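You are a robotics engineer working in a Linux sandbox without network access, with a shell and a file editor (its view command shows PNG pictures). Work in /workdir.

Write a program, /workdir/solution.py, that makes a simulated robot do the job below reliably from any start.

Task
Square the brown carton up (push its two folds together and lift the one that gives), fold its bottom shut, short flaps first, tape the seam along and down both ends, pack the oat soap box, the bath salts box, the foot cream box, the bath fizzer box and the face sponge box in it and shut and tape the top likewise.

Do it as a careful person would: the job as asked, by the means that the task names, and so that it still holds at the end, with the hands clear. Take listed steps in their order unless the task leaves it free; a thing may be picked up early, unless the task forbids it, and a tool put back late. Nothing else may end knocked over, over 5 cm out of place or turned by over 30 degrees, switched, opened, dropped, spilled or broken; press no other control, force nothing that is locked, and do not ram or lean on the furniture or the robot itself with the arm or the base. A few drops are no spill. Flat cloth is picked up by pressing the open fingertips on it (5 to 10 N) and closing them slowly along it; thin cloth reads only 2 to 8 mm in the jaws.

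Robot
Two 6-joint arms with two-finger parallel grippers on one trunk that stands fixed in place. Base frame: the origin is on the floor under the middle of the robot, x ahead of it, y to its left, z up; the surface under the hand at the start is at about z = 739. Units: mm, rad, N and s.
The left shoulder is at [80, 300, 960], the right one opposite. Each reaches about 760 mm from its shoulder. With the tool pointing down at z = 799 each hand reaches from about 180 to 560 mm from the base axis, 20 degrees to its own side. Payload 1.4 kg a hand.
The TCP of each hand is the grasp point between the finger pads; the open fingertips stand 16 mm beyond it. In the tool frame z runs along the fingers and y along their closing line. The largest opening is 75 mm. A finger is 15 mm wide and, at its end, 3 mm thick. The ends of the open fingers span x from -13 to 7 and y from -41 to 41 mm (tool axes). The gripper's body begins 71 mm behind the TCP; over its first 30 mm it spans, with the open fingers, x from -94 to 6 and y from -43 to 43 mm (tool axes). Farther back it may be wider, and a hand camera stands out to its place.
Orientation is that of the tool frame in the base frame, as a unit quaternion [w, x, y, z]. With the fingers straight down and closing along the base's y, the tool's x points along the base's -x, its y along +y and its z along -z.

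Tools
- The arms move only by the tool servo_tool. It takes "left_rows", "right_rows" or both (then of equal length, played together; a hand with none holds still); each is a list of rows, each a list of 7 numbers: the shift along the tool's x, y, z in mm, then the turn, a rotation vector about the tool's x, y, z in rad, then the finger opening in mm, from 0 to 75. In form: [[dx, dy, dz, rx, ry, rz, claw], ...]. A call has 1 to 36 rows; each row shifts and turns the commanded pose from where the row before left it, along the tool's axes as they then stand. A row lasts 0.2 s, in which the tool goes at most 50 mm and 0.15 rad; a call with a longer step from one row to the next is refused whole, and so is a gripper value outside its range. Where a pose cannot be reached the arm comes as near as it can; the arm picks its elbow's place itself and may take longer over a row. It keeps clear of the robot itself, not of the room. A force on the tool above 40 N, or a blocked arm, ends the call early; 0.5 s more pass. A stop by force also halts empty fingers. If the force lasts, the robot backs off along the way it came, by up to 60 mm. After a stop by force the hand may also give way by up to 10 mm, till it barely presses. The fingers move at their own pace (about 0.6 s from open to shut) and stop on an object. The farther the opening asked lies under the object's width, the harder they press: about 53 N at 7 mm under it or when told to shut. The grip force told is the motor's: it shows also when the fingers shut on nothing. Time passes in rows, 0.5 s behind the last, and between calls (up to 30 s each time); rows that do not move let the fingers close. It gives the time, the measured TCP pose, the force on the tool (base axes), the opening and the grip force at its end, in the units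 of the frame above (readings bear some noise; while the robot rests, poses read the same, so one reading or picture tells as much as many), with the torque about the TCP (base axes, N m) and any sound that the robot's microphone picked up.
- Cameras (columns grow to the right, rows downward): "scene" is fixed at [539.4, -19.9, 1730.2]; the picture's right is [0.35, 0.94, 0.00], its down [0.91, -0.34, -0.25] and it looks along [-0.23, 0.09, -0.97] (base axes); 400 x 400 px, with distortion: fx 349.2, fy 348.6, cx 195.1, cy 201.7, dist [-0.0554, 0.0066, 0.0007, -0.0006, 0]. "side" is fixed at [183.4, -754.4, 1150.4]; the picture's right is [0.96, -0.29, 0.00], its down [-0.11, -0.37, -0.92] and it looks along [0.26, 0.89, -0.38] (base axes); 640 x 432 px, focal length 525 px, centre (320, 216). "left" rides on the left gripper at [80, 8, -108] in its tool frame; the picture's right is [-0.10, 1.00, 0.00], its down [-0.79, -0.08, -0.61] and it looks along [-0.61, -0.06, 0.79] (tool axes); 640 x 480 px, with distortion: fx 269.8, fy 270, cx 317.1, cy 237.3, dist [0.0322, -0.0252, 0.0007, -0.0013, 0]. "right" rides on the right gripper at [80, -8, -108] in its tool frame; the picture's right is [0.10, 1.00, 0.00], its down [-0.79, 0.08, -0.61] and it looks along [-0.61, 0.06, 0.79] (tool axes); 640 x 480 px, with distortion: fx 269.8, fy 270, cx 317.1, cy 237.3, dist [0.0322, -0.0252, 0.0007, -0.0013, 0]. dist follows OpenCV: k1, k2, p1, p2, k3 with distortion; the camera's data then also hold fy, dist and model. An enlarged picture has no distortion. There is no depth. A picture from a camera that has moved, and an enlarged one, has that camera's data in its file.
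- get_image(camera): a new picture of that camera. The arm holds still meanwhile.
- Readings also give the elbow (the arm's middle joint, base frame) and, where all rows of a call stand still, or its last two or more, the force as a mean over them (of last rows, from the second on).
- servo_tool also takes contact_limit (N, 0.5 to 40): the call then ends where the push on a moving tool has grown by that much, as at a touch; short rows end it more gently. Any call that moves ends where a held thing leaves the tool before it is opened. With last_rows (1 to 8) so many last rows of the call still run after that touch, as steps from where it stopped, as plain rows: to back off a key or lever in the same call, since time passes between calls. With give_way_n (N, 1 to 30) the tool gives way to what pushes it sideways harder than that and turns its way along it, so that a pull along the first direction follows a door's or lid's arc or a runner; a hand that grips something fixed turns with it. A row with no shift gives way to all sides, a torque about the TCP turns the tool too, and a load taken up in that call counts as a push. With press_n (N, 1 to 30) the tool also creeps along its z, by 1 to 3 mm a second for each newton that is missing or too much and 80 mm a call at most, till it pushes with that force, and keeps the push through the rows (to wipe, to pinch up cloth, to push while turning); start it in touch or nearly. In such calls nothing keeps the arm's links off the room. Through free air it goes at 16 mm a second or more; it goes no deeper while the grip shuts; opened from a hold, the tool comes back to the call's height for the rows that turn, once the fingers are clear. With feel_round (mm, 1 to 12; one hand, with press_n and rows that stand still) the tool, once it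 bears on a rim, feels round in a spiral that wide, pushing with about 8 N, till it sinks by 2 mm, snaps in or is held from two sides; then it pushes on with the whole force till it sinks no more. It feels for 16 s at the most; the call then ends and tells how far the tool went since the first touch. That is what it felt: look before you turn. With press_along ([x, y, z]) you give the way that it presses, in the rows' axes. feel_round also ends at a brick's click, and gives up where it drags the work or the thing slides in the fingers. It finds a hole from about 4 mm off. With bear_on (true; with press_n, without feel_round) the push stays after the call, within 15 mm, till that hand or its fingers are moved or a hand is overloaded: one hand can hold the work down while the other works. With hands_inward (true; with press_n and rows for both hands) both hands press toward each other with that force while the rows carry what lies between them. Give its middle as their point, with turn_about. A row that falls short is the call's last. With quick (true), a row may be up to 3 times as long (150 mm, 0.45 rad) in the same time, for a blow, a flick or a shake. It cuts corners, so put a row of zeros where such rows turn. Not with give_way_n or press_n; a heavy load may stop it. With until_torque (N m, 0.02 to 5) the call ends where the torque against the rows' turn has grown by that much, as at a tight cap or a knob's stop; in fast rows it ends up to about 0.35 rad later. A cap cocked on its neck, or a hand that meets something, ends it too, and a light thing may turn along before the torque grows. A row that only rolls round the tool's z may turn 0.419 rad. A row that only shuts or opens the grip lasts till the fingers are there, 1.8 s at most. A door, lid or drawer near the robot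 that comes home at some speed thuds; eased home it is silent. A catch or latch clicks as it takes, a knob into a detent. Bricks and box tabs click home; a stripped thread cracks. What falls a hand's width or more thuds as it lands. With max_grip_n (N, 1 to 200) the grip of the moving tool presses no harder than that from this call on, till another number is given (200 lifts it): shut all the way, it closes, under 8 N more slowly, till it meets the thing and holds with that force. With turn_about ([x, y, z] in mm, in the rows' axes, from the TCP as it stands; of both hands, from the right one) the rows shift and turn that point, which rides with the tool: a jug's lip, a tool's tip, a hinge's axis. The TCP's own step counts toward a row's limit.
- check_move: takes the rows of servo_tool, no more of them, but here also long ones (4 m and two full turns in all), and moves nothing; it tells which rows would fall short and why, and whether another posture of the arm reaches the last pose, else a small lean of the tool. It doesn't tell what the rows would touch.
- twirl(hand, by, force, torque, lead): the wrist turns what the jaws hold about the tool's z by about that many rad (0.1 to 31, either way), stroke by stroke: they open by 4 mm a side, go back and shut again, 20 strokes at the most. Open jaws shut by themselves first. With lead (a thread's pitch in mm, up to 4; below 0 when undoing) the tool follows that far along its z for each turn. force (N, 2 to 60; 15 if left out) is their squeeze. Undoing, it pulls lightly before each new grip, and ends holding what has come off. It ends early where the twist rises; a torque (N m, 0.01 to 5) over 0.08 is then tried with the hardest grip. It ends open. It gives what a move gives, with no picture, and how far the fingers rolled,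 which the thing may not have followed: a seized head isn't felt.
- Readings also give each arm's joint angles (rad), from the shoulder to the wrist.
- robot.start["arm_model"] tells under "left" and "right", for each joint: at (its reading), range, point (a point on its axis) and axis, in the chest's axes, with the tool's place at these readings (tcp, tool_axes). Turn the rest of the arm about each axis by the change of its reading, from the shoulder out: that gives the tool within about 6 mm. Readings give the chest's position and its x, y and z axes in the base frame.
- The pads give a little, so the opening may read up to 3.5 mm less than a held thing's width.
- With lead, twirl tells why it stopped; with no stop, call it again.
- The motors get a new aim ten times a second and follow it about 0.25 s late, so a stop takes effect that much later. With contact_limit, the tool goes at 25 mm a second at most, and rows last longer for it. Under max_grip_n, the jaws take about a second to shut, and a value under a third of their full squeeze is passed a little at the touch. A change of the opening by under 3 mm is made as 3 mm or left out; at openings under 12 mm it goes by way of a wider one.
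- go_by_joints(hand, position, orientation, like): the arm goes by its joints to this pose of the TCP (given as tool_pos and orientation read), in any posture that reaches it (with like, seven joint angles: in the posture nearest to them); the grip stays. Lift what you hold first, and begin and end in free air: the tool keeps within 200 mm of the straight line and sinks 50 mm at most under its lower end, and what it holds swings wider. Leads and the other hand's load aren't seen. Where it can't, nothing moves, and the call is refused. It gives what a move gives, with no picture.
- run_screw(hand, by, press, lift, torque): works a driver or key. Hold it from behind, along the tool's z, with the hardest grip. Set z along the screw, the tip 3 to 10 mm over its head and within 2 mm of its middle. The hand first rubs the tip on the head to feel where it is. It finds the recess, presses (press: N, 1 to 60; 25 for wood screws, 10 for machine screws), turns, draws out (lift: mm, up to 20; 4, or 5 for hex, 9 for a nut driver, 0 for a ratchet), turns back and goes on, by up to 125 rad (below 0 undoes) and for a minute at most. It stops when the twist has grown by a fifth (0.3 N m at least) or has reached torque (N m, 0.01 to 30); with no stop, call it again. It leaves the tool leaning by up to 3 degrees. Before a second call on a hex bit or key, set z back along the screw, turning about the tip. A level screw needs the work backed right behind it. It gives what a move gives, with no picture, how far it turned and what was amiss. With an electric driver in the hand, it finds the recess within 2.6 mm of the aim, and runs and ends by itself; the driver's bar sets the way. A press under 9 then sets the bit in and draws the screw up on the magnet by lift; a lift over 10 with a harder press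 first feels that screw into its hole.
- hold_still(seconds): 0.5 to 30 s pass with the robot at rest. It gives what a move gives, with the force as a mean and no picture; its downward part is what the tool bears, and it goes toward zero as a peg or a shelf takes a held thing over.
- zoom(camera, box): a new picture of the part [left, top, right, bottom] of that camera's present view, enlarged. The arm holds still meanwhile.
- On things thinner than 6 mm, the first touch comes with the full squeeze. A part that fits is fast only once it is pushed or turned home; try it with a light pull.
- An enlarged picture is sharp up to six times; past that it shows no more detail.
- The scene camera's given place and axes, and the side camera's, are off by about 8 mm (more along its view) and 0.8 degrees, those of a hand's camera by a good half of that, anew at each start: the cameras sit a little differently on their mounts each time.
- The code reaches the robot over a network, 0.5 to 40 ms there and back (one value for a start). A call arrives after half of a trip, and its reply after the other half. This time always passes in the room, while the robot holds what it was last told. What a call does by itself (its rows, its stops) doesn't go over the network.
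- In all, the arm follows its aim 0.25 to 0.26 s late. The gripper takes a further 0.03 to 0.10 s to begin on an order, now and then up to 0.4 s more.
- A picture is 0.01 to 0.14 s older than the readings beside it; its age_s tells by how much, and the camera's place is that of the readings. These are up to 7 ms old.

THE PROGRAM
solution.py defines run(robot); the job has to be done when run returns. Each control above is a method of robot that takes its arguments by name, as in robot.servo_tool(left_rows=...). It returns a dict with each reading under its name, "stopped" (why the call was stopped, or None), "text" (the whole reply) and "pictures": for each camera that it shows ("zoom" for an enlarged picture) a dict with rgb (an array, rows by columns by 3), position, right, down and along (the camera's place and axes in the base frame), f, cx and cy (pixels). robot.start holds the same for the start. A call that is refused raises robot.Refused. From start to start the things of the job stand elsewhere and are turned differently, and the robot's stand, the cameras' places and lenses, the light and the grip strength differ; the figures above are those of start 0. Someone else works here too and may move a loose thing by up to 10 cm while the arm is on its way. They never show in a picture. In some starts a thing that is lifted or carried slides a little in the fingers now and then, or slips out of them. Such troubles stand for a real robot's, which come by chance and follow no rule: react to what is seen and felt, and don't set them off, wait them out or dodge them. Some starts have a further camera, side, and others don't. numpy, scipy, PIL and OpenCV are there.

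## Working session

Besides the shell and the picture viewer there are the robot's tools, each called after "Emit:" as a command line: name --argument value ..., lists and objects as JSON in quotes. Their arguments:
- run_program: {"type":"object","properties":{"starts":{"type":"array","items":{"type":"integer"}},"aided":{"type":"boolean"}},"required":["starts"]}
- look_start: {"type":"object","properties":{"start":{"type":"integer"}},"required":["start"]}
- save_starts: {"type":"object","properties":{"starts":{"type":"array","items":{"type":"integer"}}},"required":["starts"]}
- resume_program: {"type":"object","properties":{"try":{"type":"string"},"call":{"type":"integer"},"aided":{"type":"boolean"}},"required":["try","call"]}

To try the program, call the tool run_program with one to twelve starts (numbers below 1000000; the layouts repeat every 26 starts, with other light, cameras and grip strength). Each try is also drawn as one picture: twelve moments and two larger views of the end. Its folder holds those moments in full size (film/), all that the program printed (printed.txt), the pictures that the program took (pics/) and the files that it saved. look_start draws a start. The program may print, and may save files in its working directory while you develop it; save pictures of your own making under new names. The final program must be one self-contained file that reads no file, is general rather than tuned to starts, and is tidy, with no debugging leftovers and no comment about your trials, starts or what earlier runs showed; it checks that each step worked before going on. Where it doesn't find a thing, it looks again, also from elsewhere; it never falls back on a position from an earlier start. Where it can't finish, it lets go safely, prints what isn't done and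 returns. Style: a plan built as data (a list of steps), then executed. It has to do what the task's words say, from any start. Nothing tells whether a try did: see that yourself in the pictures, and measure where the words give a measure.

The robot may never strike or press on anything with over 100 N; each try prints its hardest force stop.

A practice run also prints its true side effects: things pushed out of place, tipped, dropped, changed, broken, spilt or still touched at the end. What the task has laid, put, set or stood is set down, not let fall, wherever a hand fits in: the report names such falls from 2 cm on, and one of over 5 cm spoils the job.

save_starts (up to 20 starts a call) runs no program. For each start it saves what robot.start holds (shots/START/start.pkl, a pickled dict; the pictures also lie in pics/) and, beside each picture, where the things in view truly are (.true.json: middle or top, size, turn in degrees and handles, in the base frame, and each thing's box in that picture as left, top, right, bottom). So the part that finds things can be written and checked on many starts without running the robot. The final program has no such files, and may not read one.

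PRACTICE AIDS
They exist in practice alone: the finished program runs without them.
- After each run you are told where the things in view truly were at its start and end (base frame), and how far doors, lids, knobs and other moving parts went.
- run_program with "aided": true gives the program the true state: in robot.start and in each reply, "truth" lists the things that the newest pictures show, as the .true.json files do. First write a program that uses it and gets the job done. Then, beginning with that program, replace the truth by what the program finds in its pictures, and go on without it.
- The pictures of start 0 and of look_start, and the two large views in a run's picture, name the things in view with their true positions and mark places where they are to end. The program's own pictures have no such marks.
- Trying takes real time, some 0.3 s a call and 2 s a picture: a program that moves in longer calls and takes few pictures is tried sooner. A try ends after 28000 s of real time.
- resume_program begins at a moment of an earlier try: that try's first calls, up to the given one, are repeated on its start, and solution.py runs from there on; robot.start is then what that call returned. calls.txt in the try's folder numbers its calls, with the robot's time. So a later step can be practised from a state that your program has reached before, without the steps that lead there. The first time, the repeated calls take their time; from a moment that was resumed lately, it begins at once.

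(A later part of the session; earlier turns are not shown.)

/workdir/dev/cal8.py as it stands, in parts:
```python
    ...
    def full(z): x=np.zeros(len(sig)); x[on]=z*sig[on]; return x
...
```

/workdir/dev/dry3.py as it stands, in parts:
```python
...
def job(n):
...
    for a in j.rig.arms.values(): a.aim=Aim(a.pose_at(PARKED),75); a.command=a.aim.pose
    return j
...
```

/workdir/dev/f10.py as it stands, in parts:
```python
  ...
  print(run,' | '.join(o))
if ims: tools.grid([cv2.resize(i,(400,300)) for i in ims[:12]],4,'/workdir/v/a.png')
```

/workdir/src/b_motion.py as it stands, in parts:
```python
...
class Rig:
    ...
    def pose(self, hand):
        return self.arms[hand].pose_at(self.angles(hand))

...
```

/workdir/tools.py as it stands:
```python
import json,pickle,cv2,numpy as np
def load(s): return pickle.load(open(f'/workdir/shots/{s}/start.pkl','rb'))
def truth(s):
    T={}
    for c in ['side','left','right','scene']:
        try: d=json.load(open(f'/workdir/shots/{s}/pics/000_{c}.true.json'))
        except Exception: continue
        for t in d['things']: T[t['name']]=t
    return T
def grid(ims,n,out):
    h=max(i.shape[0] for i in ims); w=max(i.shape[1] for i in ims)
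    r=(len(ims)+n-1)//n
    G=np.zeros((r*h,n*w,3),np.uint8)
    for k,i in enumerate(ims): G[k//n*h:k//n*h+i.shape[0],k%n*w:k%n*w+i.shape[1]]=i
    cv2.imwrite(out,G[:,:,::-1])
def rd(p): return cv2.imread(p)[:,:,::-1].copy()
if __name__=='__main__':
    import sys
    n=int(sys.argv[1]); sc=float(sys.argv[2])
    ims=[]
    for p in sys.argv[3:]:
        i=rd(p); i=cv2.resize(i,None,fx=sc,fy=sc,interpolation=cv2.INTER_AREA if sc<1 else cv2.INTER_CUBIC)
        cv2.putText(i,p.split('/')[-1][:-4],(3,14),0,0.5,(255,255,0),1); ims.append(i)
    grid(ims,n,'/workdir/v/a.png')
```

```bash
cd /workdir && sed -n 1,330p src/g_job.py
```

```text
from f_bench import *

# ---------------------------------------------------------------- the ways to do each thing

SWINGS = sorted(range(-72, 73, 12), key=abs)
INWARD = [R for R in TURNS if R[1, 2] > 0.45 and R[2, 2] < -0.4]
GIFT_GRASPS = sorted(itertools.product(range(-60, 61, 15), (0, 12, -12, 24, -24, 36, -36)),
                     key=lambda grasp: abs(grasp[0]) + 4 * abs(grasp[1]))
SPOTS = sorted(itertools.product(range(260, 561, 40), range(-400, 441, 40), range(0, 360, 30), range(4)),
               key=lambda spot: math.hypot(spot[0] - 380, spot[1] - 100))
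GUN = load("tape gun", None, TAPING_GRASP)


def slidings(course, point, out, force):
    """The ways for each hand to lead the carton through some states."""
    body, poses = course[0].bounds(), [carton.pose for carton in course]
    return [ways(functools.partial(sliding, body, poses, h, point + s * out * (body.half + 3), s * out, force),
                 (10, 25, 40, 55), (0, 30, 45, 55)) for h, s in SIDE.items()]


def squarings(carton):
    def outline(*option):
        return {h: path[1:3] + path[6::3] for h, path in squaring(carton, *option).items()}
    return ways(outline, (42, 36, 30), (0.2, 0, 0.4), (0, -20, 20))


def reachings(carton):
    def reach(hand, swing):
        return {hand: standing(carton.pose, carton.pose, hand, swing, 1 if swing > 0 else -1, 0)[hand][:2]}
    return ways(reach, SIDE, SWINGS)


def short_foldings(carton):
    """The ways for each hand alone, and for both together."""
    one = functools.cache(functools.partial(short_folding, carton))
    left, right = (ways(functools.partial(one, h), (15, 30, 0, 40), (0, 15 * s, 30 * s)) for h, s in SIDE.items())
    return [left, right, ways(lambda a, b: {**left.make(*a), **right.make(*b)}, left.options, right.options)]


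def long_foldings(carton, side):
    return ways(functools.partial(long_folding, carton, side), SIDE, ROOFS)


def holdings(carton):
    right = [gun_aim(carton.top, place) for place in (READY, *STRIP[1][:2])]
    return ways(lambda lean: {"right": right, "left": holding(carton, lean)["left"][::2]}, (35, 25, 45), load=GUN)


def steadyings(carton):
    """The gun's way over the far half of the seam, and the ways for the left hand beside it."""
    right = [gun_aim(carton.top, place) for place in (*STRIP[2][:2], *STRIP[3][:2], TEAR)]

    def both(R, along):
        left = steadying(carton.top, R, along)["left"]
        return {"right": right, "left": left[:1] * 2 + left[2:] * 3}
    return [ways(lambda: {"right": right}, load=GUN), ways(both, INWARD, (50, 90), load=GUN)]


def tapings(carton):
    alone, steadied = steadyings(carton)
    return [alone, holdings(carton), steadied]


def closings(carton):
    return [*tapings(carton), long_foldings(carton, 1), long_foldings(carton.bent(1, 45), -1)]


def rolled(carton):
    """The carton as it rolls a quarter turn over its far foot edge."""
    bounds = carton.bounds()
    corner = np.sign((np.cross(UP, carton.pose.R[:, 0]) + UP) @ carton.pose.R) * (0, 1, 1)
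    edge = bounds.pose @ Pose(-corner * bounds.half)
    return [carton._replace(pose=edge @ Pose(ZERO, turn(EX, a)) @ edge.inverse() @ carton.pose)
            for a in range(0, 91, 15)]


def rollings(carton):
    """The fingertips lift it by points low on the near side, between which it swings."""
    R = carton.pose.R
    return slidings(rolled(carton), np.cross(UP, R[:, 0]) @ R * (0, 55, 36) - 22 * UP @ R, EX, 8)


def placings(hand, carton):
    return [ways(functools.partial(placing, carton, GIFTS[name] / 2, slot, hand),
                 (12, 5, 0), (0, -8), (0, 180), (20, 0)) for name, slot in SLOTS.items()]


# ---------------------------------------------------------------- the job

class Job(Bench):
    """The steps. Each does what is still missing of its goal, and raises Failed if it falls short."""

    packer = "left"

    def approach(self, paths):
        """Bring the hands to the first aims of their paths, and an idle one out of the way."""
        rig = self.rig
        for h in SIDE:
            if h not in paths and not rig.arms[h].load.weight:
                rig.park(h)
        for h, path in paths.items():
            if h == "left" and "right" in paths and rig.gaps(h, rig.arms[h].solve(path[0].pose)[0], 0, rig.blocks) < 30:
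                rig.park("right")
            rig.travel(h, path[0])

    def follow(self, paths, first=1, last=None, **options):
        self.rig.move({h: path[first:last] for h, path in paths.items()}, **options)

    def let_go(self):
        """Bring the hands clear, and put what they hold back where it lay."""
        self.rig.withdraw()
        for h, arm in self.rig.arms.items():
            if arm.load.weight:
                self.set_down(h, self.place(arm.load.names[0]))
        self.rig.park()

    # ------------------------------------------------------------ moving things

    def slide(self, goal):
        """Slide the carton toward a goal between two fingertips."""
        carton = self.carton
        if carton.is_flat:
            force, grips = 5, [(along * np.cross(EY, out) + 4 * EY, out)
                               for out in (EX, UP, -UP) for along in (0, -50, 50, -95, 95)]
        elif carton.below:
            force, grips = 6 + len(self.packed), [(vec(0, along, 10), EX) for along in (0, 45, -45)]
            if abs(carton.pose.R[2, 2]) > 0.9:
                grips += [(along * EX, s * EY) for along in (0, 60, -60) for s in (1, -1)]
        else:
            force, grips = 2 + carton.flaps[0] / 22, [(vec(0, along, -22), EX) for along in (0, 45, -45)]

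        def course(share, steps):
            return [carton._replace(pose=carton.pose.toward(goal.pose, t)) for t in np.linspace(0, share, steps + 1)]

        for share in (1, 0.6, 0.3):
            rated = [(grip, *(self.rate(way, ["table"], enough=EASY + 0.1)
                              for way in slidings(course(share, 4), *grip, force))) for grip in grips]
            grip, left, right = max(rated, key=lambda pair: min(pair[1][0], pair[2][0], 0.15))
            if min(left[0], right[0]) > 0:
                break
        else:
            raise Failed("the arms have no room for moving the carton")
        self.note("slide", option=(share, grip[0], left[:2], right[:2]))  # DEV
        states = course(share, math.ceil(share * apart(carton.pose, goal.pose) / 25))
        paths = {h: way.make(*best[1])[h]
                 for h, way, best in zip(SIDE, slidings(states + states[-1:], *grip, force), (left, right))}
        self.approach(paths)
        self.guesses += states[:0:-4]
        self.follow(paths, 1, 2, speed=12)
        self.rig.lead({h: path[2:-2] for h, path in paths.items()}, 12)
        self.note("lags", option=self.rig.lags[-len(states) - 1:])  # DEV
        self.follow(paths, -2, speed=12)
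        self.expect(states[-1])
        self.see_carton()

    def bring(self, needs, *space):
        """Move the carton to where the hands can do what is needed."""
        for _ in range(5):
            goal, _ = self.station(self.carton, needs, *space)
            if apart(goal.pose, self.carton.pose) < 1:
                return
            self.slide(goal)

    def pickings(self, name, pose, hand, grasp):
        """Down to a thing, with the fingers open round it."""
        blocks = self.rig.blocks
        wide = 20 + 2 * abs(grasp.R[:2, 1]) @ blocks[name].half[:2] / norm(grasp.R[:2, 1]) if name in GIFTS else 60
        near = [block for other, block in blocks.items() if other not in (name, "handle")]
        return {hand: [Aim(pose @ grasp + up * UP, round(wide), ZERO, near) for up in (70, 32, 0)]}

    def take(self, name, hand, grasp):
        """Look at a thing from just over it, grip it and lift it."""
        rig, planned = self.rig, self.place(name)
        self.approach(self.pickings(name, planned, hand, grasp))
        seen = planned
        for _ in range(6):
            before, seen = seen, self.see(name, [self.eyes.look(hand)])
            half = rig.blocks[name].half
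            turns = range(0, 360, 90 if half[0] == half[1] else 180) if name in GIFTS else [0]
            seen = min((seen @ level(0, 0, 0, yaw) for yaw in turns), key=lambda pose: apart(pose, before))
            self.mark(name, seen)
            if norm(seen.p - before.p) < 4:
                break
            rig.wait(0.5)
        over, *down = self.pickings(name, seen, hand, grasp)[hand]
        if apart(over.pose, rig.arms[hand].aim.pose) > 30:
            raise Failed("the %s has been moved" % name)
        lag = rig.steer(hand, down, 12)
        rig.grip(hand, 0, GENTLY if name in GIFTS else 200)
        self.note("grip", option=(lag, rig.width(hand), rig.reading[hand + "_grasp_force"]))  # DEV
        rig.arms[hand].load = load(name, half, grasp)
        thickness = over.grip - 20 if name in GIFTS else 22
        if (not -5 < rig.width(hand) - thickness < 3 + 30 * abs(grasp.R[2, 1])
                or self.see_load(hand, grasp.inverse().p, (8, 1, 2, 2)) > 14):
            self.release(hand, over.grip)
            raise Failed("the fingers have missed the " + name)
        rig.move({hand: Aim(over.pose, 0)}, 15)

    def release(self, hand, opening):
        self.rig.arms[hand].load = NO_LOAD
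        self.rig.grip(hand, opening, GENTLY)
        self.rig.grip(hand, opening)

    def set_down(self, hand, pose):
        rig, arm = self.rig, self.rig.arms[hand]
        name = arm.load.names[0]
        self.approach({hand: [Aim(pose @ arm.load.grasp + 60 * UP, 0)]})
        self.see_load(hand, ZERO, SLIP)
        over, _, low = self.pickings(name, pose, hand, arm.load.grasp)[hand]
        rig.move({hand: Aim(low.pose + 12 * UP, 0)}, 15)
        arm.load = NO_LOAD
        self.mark(name, pose)
        try:
            rig.move({hand: Aim(low.pose, 0)}, 4, rest=1)
        finally:
            self.release(hand, low.grip)
        rig.move({hand: over})
        self.see(name, [self.eyes.look(hand)])

    # ------------------------------------------------------------ squaring

    def pry(self, paths):
        """Squeeze the folds, the right one at the height of its crease, and lift it till it gives."""
        rig = self.rig
        for h, path in paths.items():
            felt = (rig.pose(h).p - path[1].pose.p) * UP
            path[:] = [aim._replace(pose=aim.pose + felt) for aim in path]

        def go(k, lift, force=1):
            left, right = paths["left"][k], paths["right"][k]
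            rig.move({"left": left, "right": Aim(right.pose + lift * UP, 0, force * right.force)}, 8, rest=1)
            return norm(rig.pose("right") @ TIP - rig.pose("left") @ TIP)

        lift = 5.5
        for _ in range(6):
            go(1, lift, 0)
            lag = lift + (paths["right"][1].pose @ TIP - rig.pose("right") @ TIP)[2]
            go(1, lift + lag, 0)
            if go(2, lift + lag) < 350 or (shut := go(3, lift)) < 335:
                self.note("slipped", option=lift, snap=None)  # DEV
                go(1, 20, 0)
                lift -= 2.5
                continue
            self.follow(paths, 4, 6, speed=8)
            self.note("open", option=(lift, lag, shut, go(6, 0)))  # DEV
            if go(6, 0) < shut - 8:
                return
            go(3, lift)
            lift += 1.5
        go(1, 20, 0)
        raise Failed("the carton's folds do not give")

    def square(self):
        rig = self.rig
        if self.carton.is_flat:
            self.bring(lambda carton: [squarings(carton), reachings(lying(carton.flat, 90))],
                       lambda carton: [carton, lying(carton.flat, 135)])
        carton, flat = self.carton, self.carton.flat
        paths = squaring(carton, *self.choose("squaring", squarings(carton), ["table"], 0.2)[0])
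        self.approach(paths)
        self.guesses = [lying(flat, angle) for angle in (0, 22, 34, 50, 70, 90)]
        self.follow(paths, 1, 2, speed=10, rest=2)
        if carton.is_flat:
            self.pry(paths)
        self.follow(paths, 7 if carton.is_flat else 2, speed=10)
        onward = overbending(flat, Aim(rig.pose("right")))
        self.follow(onward, 0, 1, speed=6, rest=1)
        rig.shift("left", flat.R @ (-20, 0, 20))
        rig.shift("left", flat.R @ (-110, -40, 130))
        self.follow(onward, 1, 4, speed=10)
        self.note("over", snap=None)  # DEV
        rig.wait(10)
        self.follow(onward, 4, speed=12)
        self.expect(*self.guesses[::-1])
        self.see_carton()
        if abs(self.carton.skew) > 7:
            raise Failed("the carton does not stay square")

    def stand(self):
        first = self.carton
        if first.is_upright:
            return

        def standings(last):
            return ways(functools.partial(standing, first.pose, last.pose), SIDE, SWINGS, (1, -1))

        upright = first._replace(pose=level(*first.pose.p[:2], self.height + BRIM, heading(first.pose.R[:, 0])))
        last, _ = self.station(upright, lambda carton: [*short_foldings(carton), standings(carton)])
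        (hand, *_), paths = self.choose("standing the carton up", standings(last))
        self.approach(paths)
        self.guesses += [last, upright]
        try:
            self.follow(paths, 1, 4, rest=2)
            self.follow(paths, 4, -1, speed=18)
        finally:
            self.rig.grip(hand, 40)
        self.follow(paths, -1)
        self.expect(last, first)
        self.see_carton()
        if not self.carton.is_upright:
            raise Failed("the carton does not stand")

    # ------------------------------------------------------------ folding

    def fold_short(self):
        self.bring(short_foldings)
        _, paths = self.choose("the short flaps", short_foldings(self.carton)[2])
        self.approach(paths)
        self.follow(paths, speed=10)
        self.note("in", snap=None)  # DEV
        self.rig.wait(15)
        self.rig.move({h: [Aim(aim.pose, 0) for aim in path[-2:3:-1]] for h, path in paths.items()}, 15)
        self.expect(self.carton._replace(flaps=(90, 0, 90, 0)))
        self.rig.move({h: Aim(arm.aim.pose + 45 * UP, 0) for h, arm in self.rig.arms.items()})
        self.see_carton()
        if min(self.carton.flaps[::2]) < 81:
            raise Failed("a short flap does not stay down")

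    def fold_long(self):
        self.bring(closings)
        for side in (1, -1):
            if self.carton.flaps[2 - side] < 30:
                _, paths = self.choose("a long flap", long_foldings(self.carton, side))
                self.approach(paths)
                self.follow(paths, 1, -1, speed=10)
                self.note("long", snap=None)  # DEV
                self.rig.wait(10)
                self.follow(paths, -1, speed=14)
                self.expect(self.carton.bent(2 - side, 45))
                self.see_carton()
```

```bash
cd /workdir && sed -n 331,600p src/g_job.py; cat dev/devjob.py
```

```text
        if min(self.carton.flaps[1::2]) < 30:
            raise Failed("a long flap has not been folded")

    def turn_over(self):
        if not self.carton.below:
            self.expect(Carton(self.carton.pose @ Pose(ZERO, turn(EX, 180)), below=90, skew=-self.carton.skew))
        while not self.carton.is_upright:
            self.bring(rollings, lambda carton: rolled(carton)[::6])
            first, last = rolled(self.carton)[::6]
            left, right = (self.choose("turning the carton over", way)[1] for way in rollings(first))
            self.approach({**left, **right})
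            self.guesses.append(last)
            self.follow({**left, **right}, speed=10)
            self.expect(last, first)
            self.see_carton()
            if self.carton.pose.R[2, 2] < first.pose.R[2, 2] + 0.5:
                raise Failed("the carton has not rolled over")

    # ------------------------------------------------------------ taping

    def move_gun(self, goals, grasps=()):
        """Lay the gun at one of some poses, where the hand can then take it in these grasps."""
        def whole(goal, lean, flip):
            holds = [(self.gun, gun_grasp(lean, flip)), *((goal, g) for g in (gun_grasp(lean, flip), *grasps))]
            return {"right": [aim for pose, grasp in holds
                              for aim in self.pickings("tape gun", pose, "right", grasp)["right"][::2]]}

        (goal, *grasp), _ = self.choose("moving the tape gun", ways(whole, goals, (0, 15, 30, 45), (1, -1)),
                                        self.rig.blocks, 0.2)
        self.take("tape gun", "right", gun_grasp(*grasp))
        self.set_down("right", goal)

    def turn_gun(self):
        """Lay the gun across its tray, unless the wrist can already take it the right way round."""
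        as_it_lies = ways(lambda: self.pickings("tape gun", self.gun, "right", TAPING_GRASP))
        if self.rate(as_it_lies, self.rig.blocks)[0] < 0:
            tray = self.gun_home.inverse() @ self.rig.blocks["tape tray"].pose.p
            self.move_gun([self.gun_home @ level(tray[0] + along, tray[1] - 5, HUB[2], yaw) @ Pose(-HUB)
                           for along in (35, -20, -80, 80) for yaw in range(50, 151, 10)], [TAPING_GRASP])

    def return_gun(self):
        self.move_gun([self.gun_home @ level(*HUB, yaw) @ Pose(-HUB - back * EX)
                       for back in (0, 15) for yaw in (0, 8, -8)])
        if apart(self.gun @ Pose(HUB), self.gun_home @ Pose(HUB)) > 50:
            raise Failed("the tape gun is not at its place")

    def hold(self):
        """Press the long flaps shut with the left hand."""
        paths = holding(self.carton, *self.choose("holding the flaps", holdings(self.carton), enough=EASY)[0])
        self.approach(paths)
        self.follow(paths, speed=10, rest=2)
        self.note("held", snap=None)  # DEV
        if self.rig.lag("left", paths["left"][-1])[2] < -14:
            raise Failed("the long flaps do not shut")

    def roll(self, stroke, aside):
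        """Press the roller on and run it along a stroke; tells whether tape was heard to come off."""
        rig, top, normal = self.rig, self.carton.top @ Pose(aside * EY), stroke.normal
        first, last, off = vec(*stroke.first), vec(*stroke.last), vec(normal[0], normal[2], 0)
        press, trim, heard = 5.5 + 1.5 * normal[2], ZERO, len(rig.sounds)
        legs = np.linspace(first, last, 2 + int(norm((last - first)[:2]) / 22))
        self.see_load("right", ZERO, SLIP)
        grasp = rig.arms["right"].load.grasp
        o = []  # DEV
        for place, force in ((first + 10 * off, 0), (first, 1), *((leg, press) for leg in legs),
                             (last + 2 * off, 0), (last + 12 * off, 0)):
            aim = gun_aim(top, place, grasp, -force * normal)
            n = len(rig.sounds)  # DEV
            rig.move({"right": aim._replace(pose=aim.pose + top.R @ trim)}, 7, rest=1)
            lag = rig.lag("right", aim) @ top.R
            trim = np.clip(trim + 0.7 * (lag - normal * (lag @ normal) * (force > 0)), -20, 20)
            o.append("%d,%d,%d" % tuple(((place[0], 0, place[1]) - lag).round()) + "".join(w[0].upper() for w in rig.sounds[n:]))  # DEV
        self.note("roll", option=o[2:])  # DEV
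        return rig.sounds[heard:].count("rip") >= len(legs) - 2

    def lay_strip(self, stroke):
        if not any(self.roll(stroke, aside) for aside in (0, 12, -12)):
            raise Failed("the tape does not stick")

    def tape(self):
        self.bring(tapings)
        rig, top = self.rig, self.carton.top

        def gun_at(place):
            return gun_aim(top, place, rig.arms["right"].load.grasp)

        steady = steadying(top, *self.choose("steadying the carton", steadyings(self.carton)[1])[0])
        self.turn_gun()
        self.take("tape gun", "right", TAPING_GRASP)
        self.hold()
        self.expect(self.carton._replace(flaps=(90,) * 4), self.carton._replace(flaps=(90, 45, 90, 45)))
        rig.travel("right", gun_at(READY))
        self.lay_strip(STRIP[0])
        rig.move({"right": gun_at((-134, 24, 5))}, 10)
        self.lay_strip(STRIP[1])
        rig.shift("left", 60 * UP, speed=12)
        rig.travel("left", steady["left"][0])
        self.lay_strip(STRIP[2])
        rig.move({"right": gun_at((134, 24, 56))}, 10)
        self.follow(steady, speed=10, rest=1)
        self.lay_strip(STRIP[3])
        heard = len(rig.sounds)
        for lift in (0, 25, 50):
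            if "snap" not in rig.sounds[heard:]:
                rig.move({"right": gun_at(TEAR + lift * EY)}, 15)
        self.note("cut", option=rig.sounds[heard:], snap=None)  # DEV
        rig.move({"left": steady["left"][1::-1]}, 12)
        self.set_down("right", self.gun)
        self.see_carton()
        if min(self.carton.flaps[1::2]) < 80:
            raise Failed("the tape does not hold the flaps")

    # ------------------------------------------------------------ packing

    def make_ready(self):
        """Move the open carton to where one hand, if possible the left, reaches into it."""
        for self.packer in SIDE:
            if self.station(self.carton, functools.partial(placings, self.packer), best=-0.05)[1] > -0.05:
                break
        self.bring(functools.partial(placings, self.packer))

    def packings(self, name):
        box, hand, slot = self.rig.blocks[name], self.packer, SLOTS[name]

        def whole(lean, tilt, facing, yaw, entry):
            half = np.abs(turn(UP, facing) @ box.half)
            picked = self.pickings(name, box.pose, hand, gift_grasp(box.half, slot, facing, tilt))
            return {hand: picked[hand][::2] + placing(self.carton, half, slot, hand, lean, tilt, yaw, entry)[hand]}
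        return ways(whole, (12, 5, 0), (0, -8), facings(box.half), (0, 180), (20, 0))

    def fetch(self, name):
        """Set a box that is hard to reach down where the packing hand can take it from above."""
        box, slot = self.rig.blocks[name], SLOTS[name]

        def picked(slant, hand, facing):
            return self.pickings(name, box.pose, hand, gift_grasp(box.half, slot, facing, *slant))

        (slant, hand, facing), _ = self.choose("reaching the " + name, ways(picked, GIFT_GRASPS, SIDE, facings(box.half)),
                                               self.rig.blocks, 0.12)
        grasp, best = gift_grasp(box.half, slot, facing, *slant), (0, None)
        for x, y, yaw, k in SPOTS:
            pose = level(x, y, self.height + box.half[2], yaw)
            if 90 * k in facings(box.half) and self.room(Block(pose, box.half), name) > 25:
                holds = (hand, grasp), (self.packer, gift_grasp(box.half, slot, 90 * k, 0))
                ease = min(self.rig.ease(self.pickings(name, pose, *hold), (*self.rig.blocks, "other arm"), best[0])
                           for hold in holds)
                if ease > best[0]:
                    best = ease, pose
                if ease > EASY:
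                    break
        if not best[1]:
            raise Failed("there is no room to set the %s down" % name)
        self.take(name, hand, grasp)
        self.set_down(hand, best[1])

    def pack(self, name):
        rig, hand = self.rig, self.packer
        if self.rate(self.packings(name), rig.blocks, enough=0.05)[0] < 0.05:
            self.fetch(name)
        (_, tilt, facing, *_), paths = self.choose("packing the " + name, self.packings(name), rig.blocks, 0.12)
        over, _, *path = paths[hand]
        grasp = gift_grasp(rig.blocks[name].half, SLOTS[name], facing, tilt)
        self.take(name, hand, grasp)
        rig.travel(hand, path[0])
        self.see_load(hand, ZERO, SLIP)
        slid = path[-1].pose.R @ (rig.arms[hand].load.centre - grasp.inverse().p)
        rig.steer(hand, shifted(path[1:-2], -slid), 14)
        for across in (0, 6, -6):
            down = shifted(path[-2:], across * self.carton.pose.R[:, 1] - slid)
            lag = rig.steer(hand, [down[0], *down], 14, 30)
            self.note("low", option=lag)  # DEV
            if lag[2] > -9:
                break
        else:
            raise Failed("the %s does not go in" % name)
        self.release(hand, over.grip - 13)
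        rig.move({hand: [Aim(aim.pose) for aim in path[-2:0:-1]]}, 14)
        self.see_packed([name, *self.packed][:2 if len(self.packed) == 1 else 1], [self.eyes.look(hand)])
        self.note("placed", inside=1)  # DEV
        rig.move({hand: Aim(path[0].pose)})
        if name not in self.packed:
            raise Failed("the %s does not show in the carton" % name)

    def spread(self):
        """Open the fingers between the two outer boxes, which slides them to the walls."""
        rig, hand = self.rig, self.packer
        across = np.mean([box.pose.p[1] for box in self.packed.values()])
        _, paths = self.choose("the gap in the carton", ways(functools.partial(spreading, self.carton, across, hand),
                                                             (0, 180), (20, 0)))
        path, middle = paths[hand], self.carton.pose.R @ (0, -1 - across, 0)
        self.approach(paths)
        rig.steer(hand, path[1:], 14)
        rig.move({hand: [Aim(path[-1].pose + t * middle, 39 * t) for t in (0.35, 0.55, 0.75, 0.88, 1)]}, rest=3)
        rig.move({hand: [Aim(aim.pose + middle, 20) for aim in path[:0:-1]]}, 14)
        self.see_packed(list(self.packed), [self.eyes.look(hand)])
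        self.note("spread", inside=1)  # DEV
        rig.move({hand: Aim(path[0].pose)})
        if np.ptp([box.pose.p[1] for box in self.packed.values()]) < 93:
            raise Failed("the gap between the boxes is too narrow")

    # ------------------------------------------------------------ carrying the plan out

    def recover(self, step):
        """After a failure, bring the hands clear and see how things stand."""
        self.let_go()
        if self.carton:
            self.see_carton()
            for name in step.things:
                if name in GIFTS:
                    self.eyes.peer(self.packer, self.carton.pose.p, 380, (0, 25))
                    self.see_packed([name], [self.eyes.look(self.packer)])
                if name not in self.packed:
                    self.see(name)

    def attempt(self, step):
        for tries in range(4):
            try:
                if tries:
                    self.recover(step)
                if not self.packed.keys() & step.things:
                    step.action(self, *GIFTS.keys() & step.things)
                return True
            except Failed as trouble:
                print("%s: %s" % (step.goal, trouble))
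                self.note("failed", failed=1)  # DEV
        return False


Step = namedtuple("Step", "goal action things", defaults=((),))


def shutting(end):
    return [Step("fold the short %s flaps in" % end, Job.fold_short),
            Step("fold the long %s flaps over them" % end, Job.fold_long),
            Step("tape the %s seam along and down both ends" % end, Job.tape, ["tape gun"])]


def packing(*names):
    return [Step("pack the " + name, Job.pack, [name]) for name in names]


PLAN = [Step("find the things on the table", Job.survey),
        Step("square the carton up", Job.square),
        Step("stand it with its bottom up", Job.stand),
        *shutting("bottom"),
        Step("turn the carton over", Job.turn_over),
        Step("bring it within reach", Job.make_ready),
        *packing("bath salts box", "oat soap box"),
        Step("make room between them", Job.spread),
        *packing("foot cream box", "face sponge box", "bath fizzer box"),
        *shutting("top"),
        Step("put the tape gun back", Job.return_gun, ["tape gun"])]


def run(robot):
    job = Job(robot)
    for k, step in enumerate(PLAN):
        if not job.attempt(step):
            print("Not done: " + "; ".join(step.goal for step in PLAN[k:]))
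            break
    job.attempt(Step("bring the hands clear", Job.let_go))
import sys,traceback; sys.path.insert(0,'/workdir/dev')
from dbg import *
from g_job import *
def short(o):
    if isinstance(o,Pose): return '%d,%d/%d'%(*o.p[:2],heading(o.R[:,0]))
    if isinstance(o,(tuple,list)): return '('+' '.join(short(x) for x in o)+')'
    if isinstance(o,np.ndarray): return str(o[:,2].round(1)) if o.ndim==2 else str(o.round())
    return '%.3g'%o if isinstance(o,float) else str(o)
def compare(s,what,f):
    T=s.rig.robot.T; I=lambda v:','.join('%d'%round(x) for x in v)
    if not f: return 'NOTHING '+I(100*np.array(s.supports if what=='carton' else []))
    P=getattr(f,'pose',f); o='%s az%d'%(I(P.p[:2]),heading(P.R[:,0]))+(' sk%.1f f%s q%s'%(f.skew,I(f.flaps),I(100*np.array(s.supports))) if what=='carton' else '')
    try:
        if what=='carton':
            c=true_carton(T,1 if f.below else -1); return o+' | err %s a%.1f sk%.1f f%s'%(I(P.p-c.pose.p),wrap(heading(P.R[:,0])-heading(c.pose.R[:,0])),c.skew,I(np.nan_to_num(c.flaps,nan=-99)))
        if what=='tape gun': t=T['red tape gun']; return o+' | err %s a%.1f'%(I(P@(-233,33,0)-t['handles'][0]),wrap(heading(P.R[:,0])-t['yaw']))
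        t=T['brown carton' if 'flat' in what else what]; return o+' | err %s a%.1f'%(I(P@(-75*('flat' in what),0,0)-t['centre']),wrap(heading(P.R[:,0])-t['yaw'],90))
    except Exception: return o
class Dev(Job):
    def __init__(s,robot):
        spy=Spy(robot); old=spy.saved()
        if old: s.__dict__.update(old); s.rig.robot=spy; s.rig.reading=spy.start; s.rig.sounds=[]; s.__dict__.setdefault('packed',{}); s.__dict__.setdefault('guesses',[s.carton]); s.rig.blocks.pop('gun',0) and s.mark('tape gun',s.gun)
        else:
            Job.__init__(s,spy); s.rig.cams={c:dict(p,rgb=np.zeros(np.shape(p['rgb'])[:2]+(1,),np.uint8)) for c,p in spy.start['pictures'].items() if c=='side'}
        def keep():
            s.rig.reading={k:v for k,v in s.rig.reading.items() if k!='pictures'}; return s.__dict__
        spy.keep=keep; s.t0=time.time()
        if DRY: robot.rig=s.rig; robot.job=s
    def note(s,what,ease=None,option=None,views=None,**k):
        if ease is not None or option is not None: print(' ',what,'' if ease is None else '%.2f'%ease,short(option),'cpu%d'%(time.time()-s.t0) if DRY else '',flush=True)
        if 'failed' in k:
            if not DRY:
                print('  tips',*[s.carton.top.inverse()@(s.rig.pose(h)@TIP) for h in SIDE if s.carton],[f.lineno for f in traceback.extract_tb(sys.exc_info()[2]) if 'g_job' in f.filename]); snap(s.rig,'#%d'%s.rig.robot.n,SIDE,s.carton and s.carton.pose.p)
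                views=[s.eyes.look('scene',s.carton and s.carton.pose.p),*map(s.eyes.look,SIDE)]
            s.left-=1
            if not s.left: raise Stop()
        if DRY: return
        if 'snap' in k: snap(s.rig,'#%d %s'%(s.rig.robot.n,what),[h for h,a in s.rig.arms.items() if a.aim.grip<70],k['snap'])
        if 'inside' in k:
            T=s.rig.robot.T; s.seenT={**getattr(s,'seenT',{}),**T}
            try: c=true_carton(T,1).pose
            except Exception: c=s.carton.pose+vec(-2,0,-1)
            print('   in:',*['%s %s %d'%(n.split()[1],(c.inverse()@T[n]['centre']).round().astype(int),wrap(T[n].get('yaw',0)-heading(c.R[:,0]),180)) for n in GIFTS if n in T and norm(c.p-T[n]['centre'])<120])
        if 'found' in k: print('   saw',what,compare(s,what,k['found']),flush=True)
        if views:
            with open('views.pkl','ab') as f: pickle.dump((what,views,s.rig.robot.T,s.carton,s.height,s.rig.blocks,{h:s.rig.pose(h) for h in SIDE}),f)
    def do(s,first=0,last=None,tries=4):
        for k,step in list(enumerate(PLAN))[first:last]:
            s.rig.wait(.5); print('== %d %s (%.0f s, #%d)'%(k,' '.join(step.goal.split()[:4]),s.rig.reading['clock'],s.rig.robot.n),flush=True); s.rig.robot.save(True); s.left=tries
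            if not s.attempt(step): print('GIVEN UP'); break
        if last is None: s.attempt(Step('clear',Job.let_go))
        s.rig.wait(.5); s.rig.robot.save(True)
class Stop(Exception): pass
```

```bash
cd /workdir && cat dev/dry3.py | head -70; (python3 dev/dry3.py 0,1,2 > /tmp/dA.txt 2>&1 &  python3 dev/dry3.py 3,10,5 > /tmp/dB.txt 2>&1; wait); grep -c . /tmp/dA.txt /tmp/dB.txt; grep -hE "GIVEN|Error|Traceback|^[a-z].*: |layout|start" /tmp/dA.txt /tmp/dB.txt | head -40
```

```text
"""dry3.py STARTS(comma) step step ...: offline run from a calibrated survey"""
import sys,os; os.environ['DRY']='1'; sys.path[:0]=['/workdir/dev','/workdir','/workdir/src']
from devjob import *
import tools,traceback
class Refused(Exception): pass
class Dry:
    Refused=Refused
    def __init__(s,n): s.S=s.start=tools.load(n%26); s.t=0; s.saved=None; s.seen=set()
    def rep(s,**k):
        r=dict(s.S,text='clock:',pictures={},clock=s.t,stopped=None); r.update(k)
        for h,a in s.rig.arms.items():
            P=tool_pose(h,a.joints()); q=Rotation.from_matrix(P.R).as_quat(); F=a.aim.force
            r[h+'_tool_pos']=list(P.p); r[h+'_orientation']=[q[3],*q[:3]]; r[h+'_width']=max(a.aim.grip,22 if a.load.weight else 3); r[h+'_force']=list(-F)
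        return r
    def servo_tool(s,max_grip_n=None,**k):
        s.t+=.2*max(len(v) for v in k.values())+.5
        for h,a in s.rig.arms.items():
            m=a.solve(a.aim.pose)[1]; B=[k for k,b in [*enumerate(ROBOT_BLOCKS),*s.rig.blocks.items()] if k not in('carton','table','tape gun','handle',*GIFTS) and block_gap(a.balls(a.joints()),b)[0]<3]
            w=(h,*[f.lineno for f in traceback.extract_stack() if 'g_job' in f.filename])
            if h+'_rows' in k and (m<.01 or B) and w not in s.seen: print('  !',w,'margin %.2f'%m,B); s.seen.add(w)
        if max_grip_n:
            h=list(k)[0][:-5]; a=s.rig.arms[h].aim; B=[b for n,b in s.rig.blocks.items() if n in GIFTS and norm(b.pose.p-a.pose.p)<40]
            if not B and a.grip==0: return s.rep()|{h+'_width':22}
            if B and a.grip==0: return s.rep()|{h+'_width':2*B[0].half[np.abs(a.pose.R[:,1]@B[0].pose.R).argmax()]}
        return s.rep()
    def hold_still(s,seconds): s.t+=seconds; return s.rep()
    def get_image(s,camera): return s.rep(pictures={camera:s.S['pictures'][camera]})
    def zoom(s,camera,box): return s.rep(pictures={'zoom':s.S['pictures'][camera]})
class DryJob(Dev):
    def see_gun(s,views=None): s.mark('tape gun',s.gun)
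    def see_gift(s,name,views=None): pass
    def see_load(s,*a): return 0
    def roll(s,*a): return Job.roll(s,*a) or 1
    def see_packed(s,names,views=None):
        for n in names: s.packed[n]=Block(Pose((0,50*SLOTS[n].side,-25)),GIFTS[n]/2); s.rig.blocks.pop(n,0)
    def see_carton(s,views=None): views or s.eyes.watch(s.carton.pose.p); s.expect(s.carton)
def world(n):
    f='/workdir/cal/w%d.pkl'%n
    if not os.path.exists(f):
        V,T,e,z,m=pickle.load(open('/workdir/cal/%d.pkl'%n,'rb')); tb=find_table(V,z); P=lambda k:level(*T[k]['centre'],T[k]['yaw'])
        B={'table':tb,'leaflet':find_leaflet(V[1:4]+V[10:12]+V[18:],tb),'wall':Block(tb.pose@Pose((0,tb.half[1]+200,0)),vec(1500,200,1500))}
        for k in ('gift tray','tape tray'): B[k]=Block(P(k),vec(*T[k]['size'])/2)
        G=T['red tape gun']; gun=level(*G['handles'][0],G['yaw'])@Pose((233,-33,0))
        pickle.dump((B,dict(table=tb,height=z,gun=gun,gun_home=gun,gifts={k:P(k) for k in GIFTS},flat=P('brown carton')@Pose((75,0,z+7-T['brown carton']['centre'][2])))),open(f,'wb'))
    return pickle.load(open(f,'rb'))
def job(n):
    j=DryJob(Dry(n)); j.rig.blocks,d=world(n); j.__dict__.update(d); j.expect(lying(j.flat,0)); j.see_gun()
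    for k in GIFTS: j.rig.blocks[k]=Block(j.gifts[k],GIFTS[k]/2)
    for a in j.rig.arms.values(): a.aim=Aim(a.pose_at(PARKED),75); a.command=a.aim.pose
    return j
if __name__=='__main__':
    for n in map(int,sys.argv[1].split(',')):
        print('#####',n); j=job(n)
        try: j.do(*(list(map(int,sys.argv[2:])) or [1]),tries=1)
        except Stop: pass
def why(rig,paths,ignore=('carton','table')):
    for h,P in paths.items():
        o=[]
        for a in P:
            q,m=rig.arms[h].solve(a.pose); b=rig.arms[h].balls(q,a.grip); lim=np.minimum(q-JOINT_LOW,JOINT_HIGH-q)
            C=[(m-.05,'j%d'%lim.argmin() if lim.min()<=m else 'reach')]+[(block_gap(b[:,6:],k)[0]/25,'near%d'%i) for i,k in enumerate(a.near)]+[(block_gap(b,k)[0]/60,str(n)[:6]) for n,k in [*enumerate(ROBOT_BLOCKS),*rig.blocks.items()] if n not in ignore]
            o.append('%.2f:%s'%min(C))
        print('   ',h,*o)
/tmp/dA.txt:231
/tmp/dB.txt:107
pack the oat soap box: the arms have no room for reaching the oat soap box
pack the bath salts box: there is no room to set the bath salts box down
pack the bath salts box: there is no room to set the bath salts box down
fold the long bottom flaps over them: the arms have no room for moving the carton
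fold the long bottom flaps over them: the arms have no room for moving the carton
```

```bash
cd /workdir && grep -hvE "roll |lags|load |grip  |low  |open  " /tmp/dA.txt /tmp/dB.txt | cut -c1-110 | head -230
```

```text
##### 0
== 1 square the carton up (0 s, #1)
  station -0.21 (407 -102 74 30) cpu2
  slide  (1 [95.  4.  0.] (0.116 (40 0)) (0.112 (10 0))) cpu3
  station -0.12 (407 -102 74 0) cpu5
  squaring -0.03 (30 0.4 -20) cpu6
  ! ('right', 551, 260, 104) margin 0.46 [0]
  ! ('right', 551, 262, 107) margin 0.39 ['tape tray']
  ! ('right', 551, 264, 236, 231) margin 0.40 [0, 'tape tray']
  ! ('right', 551, 264, 238, 231) margin 0.40 [0, 'tape tray']
  ! ('right', 551, 264, 244, 107) margin 0.38 [0]
== 2 stand it with its (75 s, #37)
  station 0.07 (338 -70 90 130) cpu59
  standing the carton up 0.21 (right -36 -1) cpu59
== 3 fold the short bottom (107 s, #50)
  station 0.18 (338 -70 90 0) cpu60
  the short flaps 0.18 ((40 0) (15 0)) cpu61
== 4 fold the long bottom (144 s, #62)
  station 0.06 (458 -110 138 222) cpu68
  slide  (0.6 [  0.   0. -22.] (0.498 (10 45)) (0.338 (25 45))) cpu69
  station 0.15 (470 -94 135 92) cpu71
  slide  (1 [  0.  45. -22.] (0.312 (10 45)) (0.153 (55 55))) cpu71
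  station 0.25 (470 -94 135 0) cpu72
  a long flap 0.41 (left ([-0.1  0.9 -0.5] 65.1)) cpu72
  a long flap 0.38 (left ([-0.1 -0.9 -0.5] 65.1)) cpu72
== 5 tape the bottom seam (250 s, #115)
  station 0.25 (470 -94 135 0) cpu72
  steadying the carton 0.25 ([-0.6  0.6 -0.5] 90) cpu72
  moving the tape gun 0.22 (617,-383/43 0 1) cpu72
  holding the flaps 0.45 (45) cpu73
  cut  () cpu73
== 6 turn the carton over (386 s, #199)
  station -0.02 (350 -134 103 190) cpu77
  slide  (1 [ 0.  0. 10.] (0.576 (10 45)) (0.173 (55 55))) cpu78
  station 0.10 (350 -134 103 0) cpu79
  turning the carton over 0.12 (10 45) cpu79
  turning the carton over 0.15 (25 30) cpu79
  station 0.11 (370 -88.6 103 180) cpu80
  slide  (1 [ 0.  0. 10.] (0.501 (10 45)) (0.467 (40 45))) cpu80
  station 0.25 (370 -88.6 103 0) cpu81
  turning the carton over 0.30 (25 30) cpu81
  turning the carton over 0.56 (25 45) cpu81
== 7 bring it within reach (480 s, #256)
  station 0.12 (380 -59.1 54.8 216) cpu85
  station 0.12 (380 -59.1 54.8 216) cpu88
  slide  (1 [  0. -45.  10.] (0.269 (25 30)) (0.00234 (25 30))) cpu89
  ! ('right', 551, 450, 162, 152, 107) margin 0.23 [0]
  station 0.25 (380 -59.1 54.8 0) cpu89
== 8 pack the bath salts (510 s, #277)
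  packing the bath salts box 0.22 (12 0 0 0 20) cpu89
== 9 pack the oat soap (544 s, #296)
  packing the oat soap box 0.14 (5 0 0 0 20) cpu90
== 10 make room between them (576 s, #314)
  the gap in the carton 0.17 (0 20) cpu90
== 11 pack the foot cream (595 s, #324)
  packing the foot cream box 0.14 (12 0 0 0 20) cpu90
== 12 pack the face sponge (622 s, #342)
  packing the face sponge box 0.18 (12 0 0 0 20) cpu90
== 13 pack the bath fizzer (650 s, #360)
  packing the bath fizzer box 0.14 (5 0 90 0 20) cpu91
== 14 fold the short top (682 s, #378)
  station 0.25 (380 -59.1 54.8 0) cpu92
  the short flaps 0.25 ((40 0) (0 0)) cpu93
== 15 fold the long top (718 s, #390)
  station 0.04 (470 -99.1 135 258) cpu102
  slide  (0.6 [  0. -45.  10.] (0.269 (25 30)) (0.109 (10 45))) cpu103
  station 0.00 (464 -83.1 135 94) cpu109
  slide  (1 [ 0. 45. 10.] (0.497 (10 45)) (0.22 (40 45))) cpu110
  station 0.11 (464 -83.1 135 0) cpu112
  a long flap 0.38 (left ([ 0.   0.7 -0.7] 58)) cpu112
  a long flap 0.45 (left ([ 0.3 -0.7 -0.7] 60.5)) cpu113
== 16 tape the top seam (823 s, #444)
  station 0.11 (464 -83.1 135 0) cpu115
  steadying the carton 0.11 ([-0.6  0.6 -0.5] 90) cpu115
  holding the flaps 0.43 (35) cpu115
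  ! ('right', 551, 431, 407, 407, 399) margin 0.33 [0]
  cut  () cpu116
== 17 put the tape gun (950 s, #516)
  moving the tape gun 0.26 (598,-471/-7 0 1) cpu116
##### 1
== 1 square the carton up (0 s, #1)
  station 0.03 (405 -136 74 76) cpu4
  slide  (1 [0. 4. 0.] (0.481 (40 0)) (0.341 (10 0))) cpu5
  station 0.13 (405 -136 74 0) cpu6
  squaring 0.21 (30 0.2 -20) cpu6
== 2 stand it with its (73 s, #39)
  station 0.10 (426 -63.4 74 0) cpu48
  standing the carton up 0.10 (right -36 -1) cpu48
== 3 fold the short bottom (94 s, #51)
  station 0.13 (426 -63.4 74 0) cpu82
  the short flaps 0.13 ((40 0) (0 0)) cpu83
== 4 fold the long bottom (132 s, #63)
  station 0.12 (486 -63.4 138 188) cpu90
  slide  (0.6 [  0.   0. -22.] (0.358 (10 45)) (0.293 (25 45))) cpu90
  station 0.15 (492 -103 136 98) cpu93
  slide  (1 [  0.  45. -22.] (0.498 (10 45)) (0.129 (55 55))) cpu94
  station 0.25 (492 -103 136 0) cpu94
  a long flap 0.41 (left ([-0.1  0.9 -0.5] 65.1)) cpu94
  a long flap 0.39 (left ([-0.1 -0.9 -0.5] 65.1)) cpu94
== 5 tape the bottom seam (246 s, #115)
  station 0.25 (492 -103 136 0) cpu94
  steadying the carton 0.27 ([-0.6  0.6 -0.5] 90) cpu94
  moving the tape gun 0.30 (553,-455/37 0 1) cpu94
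  holding the flaps 0.37 (45) cpu95
  cut  () cpu95
== 6 turn the carton over (383 s, #199)
  station 0.03 (372 16.6 80.4 282) cpu101
  slide  (0.6 [  0. -45.  10.] (0.529 (10 45)) (0.0771 (55 55))) cpu102
  station 0.14 (390 8.58 78.8 98) cpu102
  slide  (1 [ 0.  0. 10.] (0.583 (10 45)) (0.407 (10 45))) cpu103
  station 0.25 (390 8.58 78.8 0) cpu103
  turning the carton over 0.34 (40 30) cpu103
  turning the carton over 0.39 (10 45) cpu103
  station 0.11 (411 -71.2 78.8 184) cpu105
  slide  (1 [ 0.  0. 10.] (0.364 (40 30)) (0.434 (10 45))) cpu105
  station 0.25 (411 -71.2 78.8 0) cpu105
  turning the carton over 0.45 (25 45) cpu105
  turning the carton over 0.55 (10 45) cpu105
== 7 bring it within reach (519 s, #269)
  station 0.12 (422 -17.1 62.8 176) cpu110
  station 0.12 (422 -17.1 62.8 176) cpu115
  slide  (1 [ 0.  0. 10.] (0.396 (25 55)) (0.363 (10 45))) cpu115
  station 0.25 (422 -17.1 62.8 0) cpu116
== 8 pack the bath salts (548 s, #289)
  reaching the bath salts box -0.05 ((0 12) left 180) cpu116
  ! ('left', 551, 489, 483, 188) margin 0.40 ['gift tray']
  packing the bath salts box 0.25 (12 0 0 0 20) cpu117
== 9 pack the oat soap (596 s, #321)
  reaching the oat soap box -0.15 None cpu117
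pack the oat soap box: the arms have no room for reaching the oat soap box
##### 2
== 1 square the carton up (0 s, #1)
  station -0.12 (479 -161 94 0) cpu2
  squaring 0.12 (30 0.4 -20) cpu2
== 2 stand it with its (48 s, #24)
  station 0.05 (474 -86 94 0) cpu14
  standing the carton up 0.15 (left 72 1) cpu15
== 3 fold the short bottom (72 s, #36)
  station 0.05 (474 -86 94 0) cpu27
  the short flaps 0.05 ((40 0) (15 0)) cpu27
== 4 fold the long bottom (115 s, #48)
  station 0.14 (474 -126 134 120) cpu31
  slide  (1 [  0.  45. -22.] (0.496 (10 45)) (0.0722 (55 55))) cpu31
  station 0.25 (474 -126 134 0) cpu31
  a long flap 0.40 (left ([-0.1  0.9 -0.5] 65.1)) cpu31
  a long flap 0.40 (left ([-0.1 -0.9 -0.5] 65.1)) cpu31
== 5 tape the bottom seam (203 s, #85)
  station 0.25 (474 -126 134 0) cpu32
  steadying the carton 0.26 ([-0.6  0.6 -0.5] 90) cpu32
  moving the tape gun 0.26 (604,-492/35 0 1) cpu32
  holding the flaps 0.35 (45) cpu32
  cut  () cpu32
== 6 turn the carton over (340 s, #169)
  station 0.14 (444 -126 94 110) cpu33
  slide  (1 [ 0.  0. 10.] (0.577 (10 45)) (0.152 (55 55))) cpu34
  station 0.25 (444 -126 94 0) cpu34
  turning the carton over 0.37 (25 55) cpu34
  turning the carton over 0.35 (40 55) cpu34
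  station 0.12 (499 -112 86 166) cpu35
  slide  (1 [ 0.  0. 10.] (0.236 (40 30)) (0.338 (40 55))) cpu35
  station 0.25 (499 -112 86 0) cpu35
  turning the carton over 0.40 (40 30) cpu35
  turning the carton over 0.37 (40 30) cpu35
== 7 bring it within reach (430 s, #221)
  station -0.05 (631 -121 86 0) cpu43
  station 0.13 (511 -161 94 142) cpu45
  station 0.13 (511 -161 94 142) cpu48
  slide  (1 [ 0.  0. 10.] (0.185 (40 30)) (0.476 (40 45))) cpu49
  station 0.25 (511 -161 94 0) cpu49
== 8 pack the bath salts (459 s, #239)
  reaching the bath salts box 0.26 ((0 0) left 0) cpu49
pack the bath salts box: there is no room to set the bath salts box down
##### 3
== 1 square the carton up (0 s, #1)
  station -0.19 (486 -177 101 0) cpu4
  squaring -0.09 (30 0.2 0) cpu4
  ! ('right', 551, 260, 104) margin 0.01 []
== 2 stand it with its (51 s, #24)
  station 0.04 (472 -103 101 0) cpu15
  standing the carton up 0.19 (left 72 1) cpu15
== 3 fold the short bottom (72 s, #36)
  station 0.04 (472 -103 101 0) cpu25
  the short flaps 0.04 ((40 0) (15 0)) cpu26
== 4 fold the long bottom (116 s, #48)
  station 0.13 (472 -103 149 96) cpu29
  slide  (0.6 [  0.   0. -22.] (0.496 (10 45)) (0.161 (55 55))) cpu29
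  station 0.14 (472 -143 138 56) cpu30
  slide  (0.6 [  0.  45. -22.] (0.496 (10 45)) (0.0975 (55 55))) cpu30
  station 0.25 (472 -127 135 0) cpu31
  a long flap 0.39 (left ([-0.1  0.9 -0.5] 65.1)) cpu31
  a long flap 0.41 (left ([-0.1 -0.9 -0.5] 65.1)) cpu31
== 5 tape the bottom seam (223 s, #96)
  station 0.25 (472 -127 135 0) cpu31
  steadying the carton 0.26 ([-0.6  0.6 -0.5] 90) cpu32
  moving the tape gun 0.25 (599,-472/40 0 1) cpu32
  holding the flaps 0.30 (45) cpu32
  cut  () cpu32
== 6 turn the carton over (368 s, #181)
  station 0.13 (412 -127 86.6 156) cpu33
  slide  (1 [  0. -45.  10.] (0.576 (10 45)) (0.00917 (40 45))) cpu34
  station 0.25 (412 -127 86.6 0) cpu34
  turning the carton over 0.38 (40 30) cpu34
  turning the carton over 0.26 (25 55) cpu34
  station 0.12 (467 -139 86.6 150) cpu35
  slide  (1 [ 0.  0. 10.] (0.242 (40 30)) (0.562 (40 45))) cpu35
  station 0.25 (467 -139 86.6 0) cpu36
  turning the carton over 0.48 (40 30) cpu36
  turning the carton over 0.37 (25 30) cpu36
== 7 bring it within reach (470 s, #234)
  station -0.05 (599 -147 86.6 0) cpu46
  station 0.14 (509 -147 94.6 106) cpu47
  station 0.14 (509 -147 94.6 106) cpu49
  slide  (1 [ 0. 45. 10.] (0.3 (25 30)) (0.575 (25 45))) cpu49
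  station 0.25 (509 -147 94.6 0) cpu50
== 8 pack the bath salts (496 s, #251)
  reaching the bath salts box 0.15 ((-15 0) left 180) cpu50
pack the bath salts box: there is no room to set the bath salts box down
##### 10
== 1 square the carton up (0 s, #1)
  station -0.15 (498 106 112 110) cpu2
  slide  (1 [0. 4. 0.] (0.332 (40 0)) (0.79 (10 30))) cpu2
  station -0.04 (498 106 112 0) cpu4
  squaring 0.01 (30 0.4 -20) cpu4
  ! ('right', 551, 262, 107) margin 0.26 ['tape tray']
  ! ('right', 551, 264, 236, 231) margin 0.26 ['tape tray']
  ! ('right', 551, 264, 238, 231) margin 0.26 ['tape tray']
== 2 stand it with its (72 s, #40)
  station 0.06 (350 175 88 168) cpu40
  standing the carton up 0.24 (right -60 -1) cpu40
== 3 fold the short bottom (91 s, #51)
```

```bash
cd /workdir && ls cal | tr '\n' ' '; cat > dev/lay.py <<'F'
import sys; sys.path.insert(0,'/workdir/dev')
from dry3 import *
def plot(B,title,extra=(),S=.2):
    im=np.full((int(1150*S),int(1600*S),3),255,np.uint8); px=lambda p:(int((800-p[1])*S),int((1100-p[0])*S))
    for k,b in [*enumerate(ROBOT_BLOCKS[:1]),*B.items(),*extra]:
        if k=='wall': continue
        C=b.pose@(np.array(list(itertools.product((1,-1),repeat=3)))*b.half); H=cv2.convexHull(np.array([px(c) for c in C]))
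        cv2.polylines(im,[H],True,{'carton':(0,90,160),'table':(150,150,150),'leaflet':(200,0,0),'tape gun':(0,0,255),'handle':(0,0,255),0:(0,0,0),'x':(0,160,0)}.get(k,(160,0,160) if k in GIFTS else (120,120,0)))
    for s in (1,-1): cv2.circle(im,px((60,300*s)),int(500*S),(200,220,200))
    cv2.putText(im,str(title),(3,14),0,.5,(0,0,0)); return im
if __name__=='__main__':
    I=[]
    for n in range(26):
        try: I.append(plot(job(n).rig.blocks,n,S=.18))
        except Exception as e: print(n,e)
    while len(I)%5: I.append(I[0]*0)
    cv2.imwrite('/workdir/v/a.png',np.vstack([np.hstack(I[k:k+5]) for k in range(0,len(I),5)]))
F
python3 dev/lay.py
```

```text
0.pkl 1.pkl 10.pkl 11.pkl 12.pkl 2.pkl 3.pkl 4.pkl 5.pkl 6.pkl 7.pkl 8.pkl 9.pkl w0.pkl w1.pkl w10.pkl w2.pkl w3.pkl w4.pkl w5.pkl w6.pkl w9.pkl 13 [Errno 2] No such file or directory: '/workdir/cal/13.pkl'
14 [Errno 2] No such file or directory: '/workdir/cal/14.pkl'
15 [Errno 2] No such file or directory: '/workdir/cal/15.pkl'
16 [Errno 2] No such file or directory: '/workdir/cal/16.pkl'
17 [Errno 2] No such file or directory: '/workdir/cal/17.pkl'
18 [Errno 2] No such file or directory: '/workdir/cal/18.pkl'
19 [Errno 2] No such file or directory: '/workdir/cal/19.pkl'
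20 [Errno 2] No such file or directory: '/workdir/cal/20.pkl'
21 [Errno 2] No such file or directory: '/workdir/cal/21.pkl'
22 [Errno 2] No such file or directory: '/workdir/cal/22.pkl'
23 [Errno 2] No such file or directory: '/workdir/cal/23.pkl'
24 [Errno 2] No such file or directory: '/workdir/cal/24.pkl'
25 [Errno 2] No such file or directory: '/workdir/cal/25.pkl'
```

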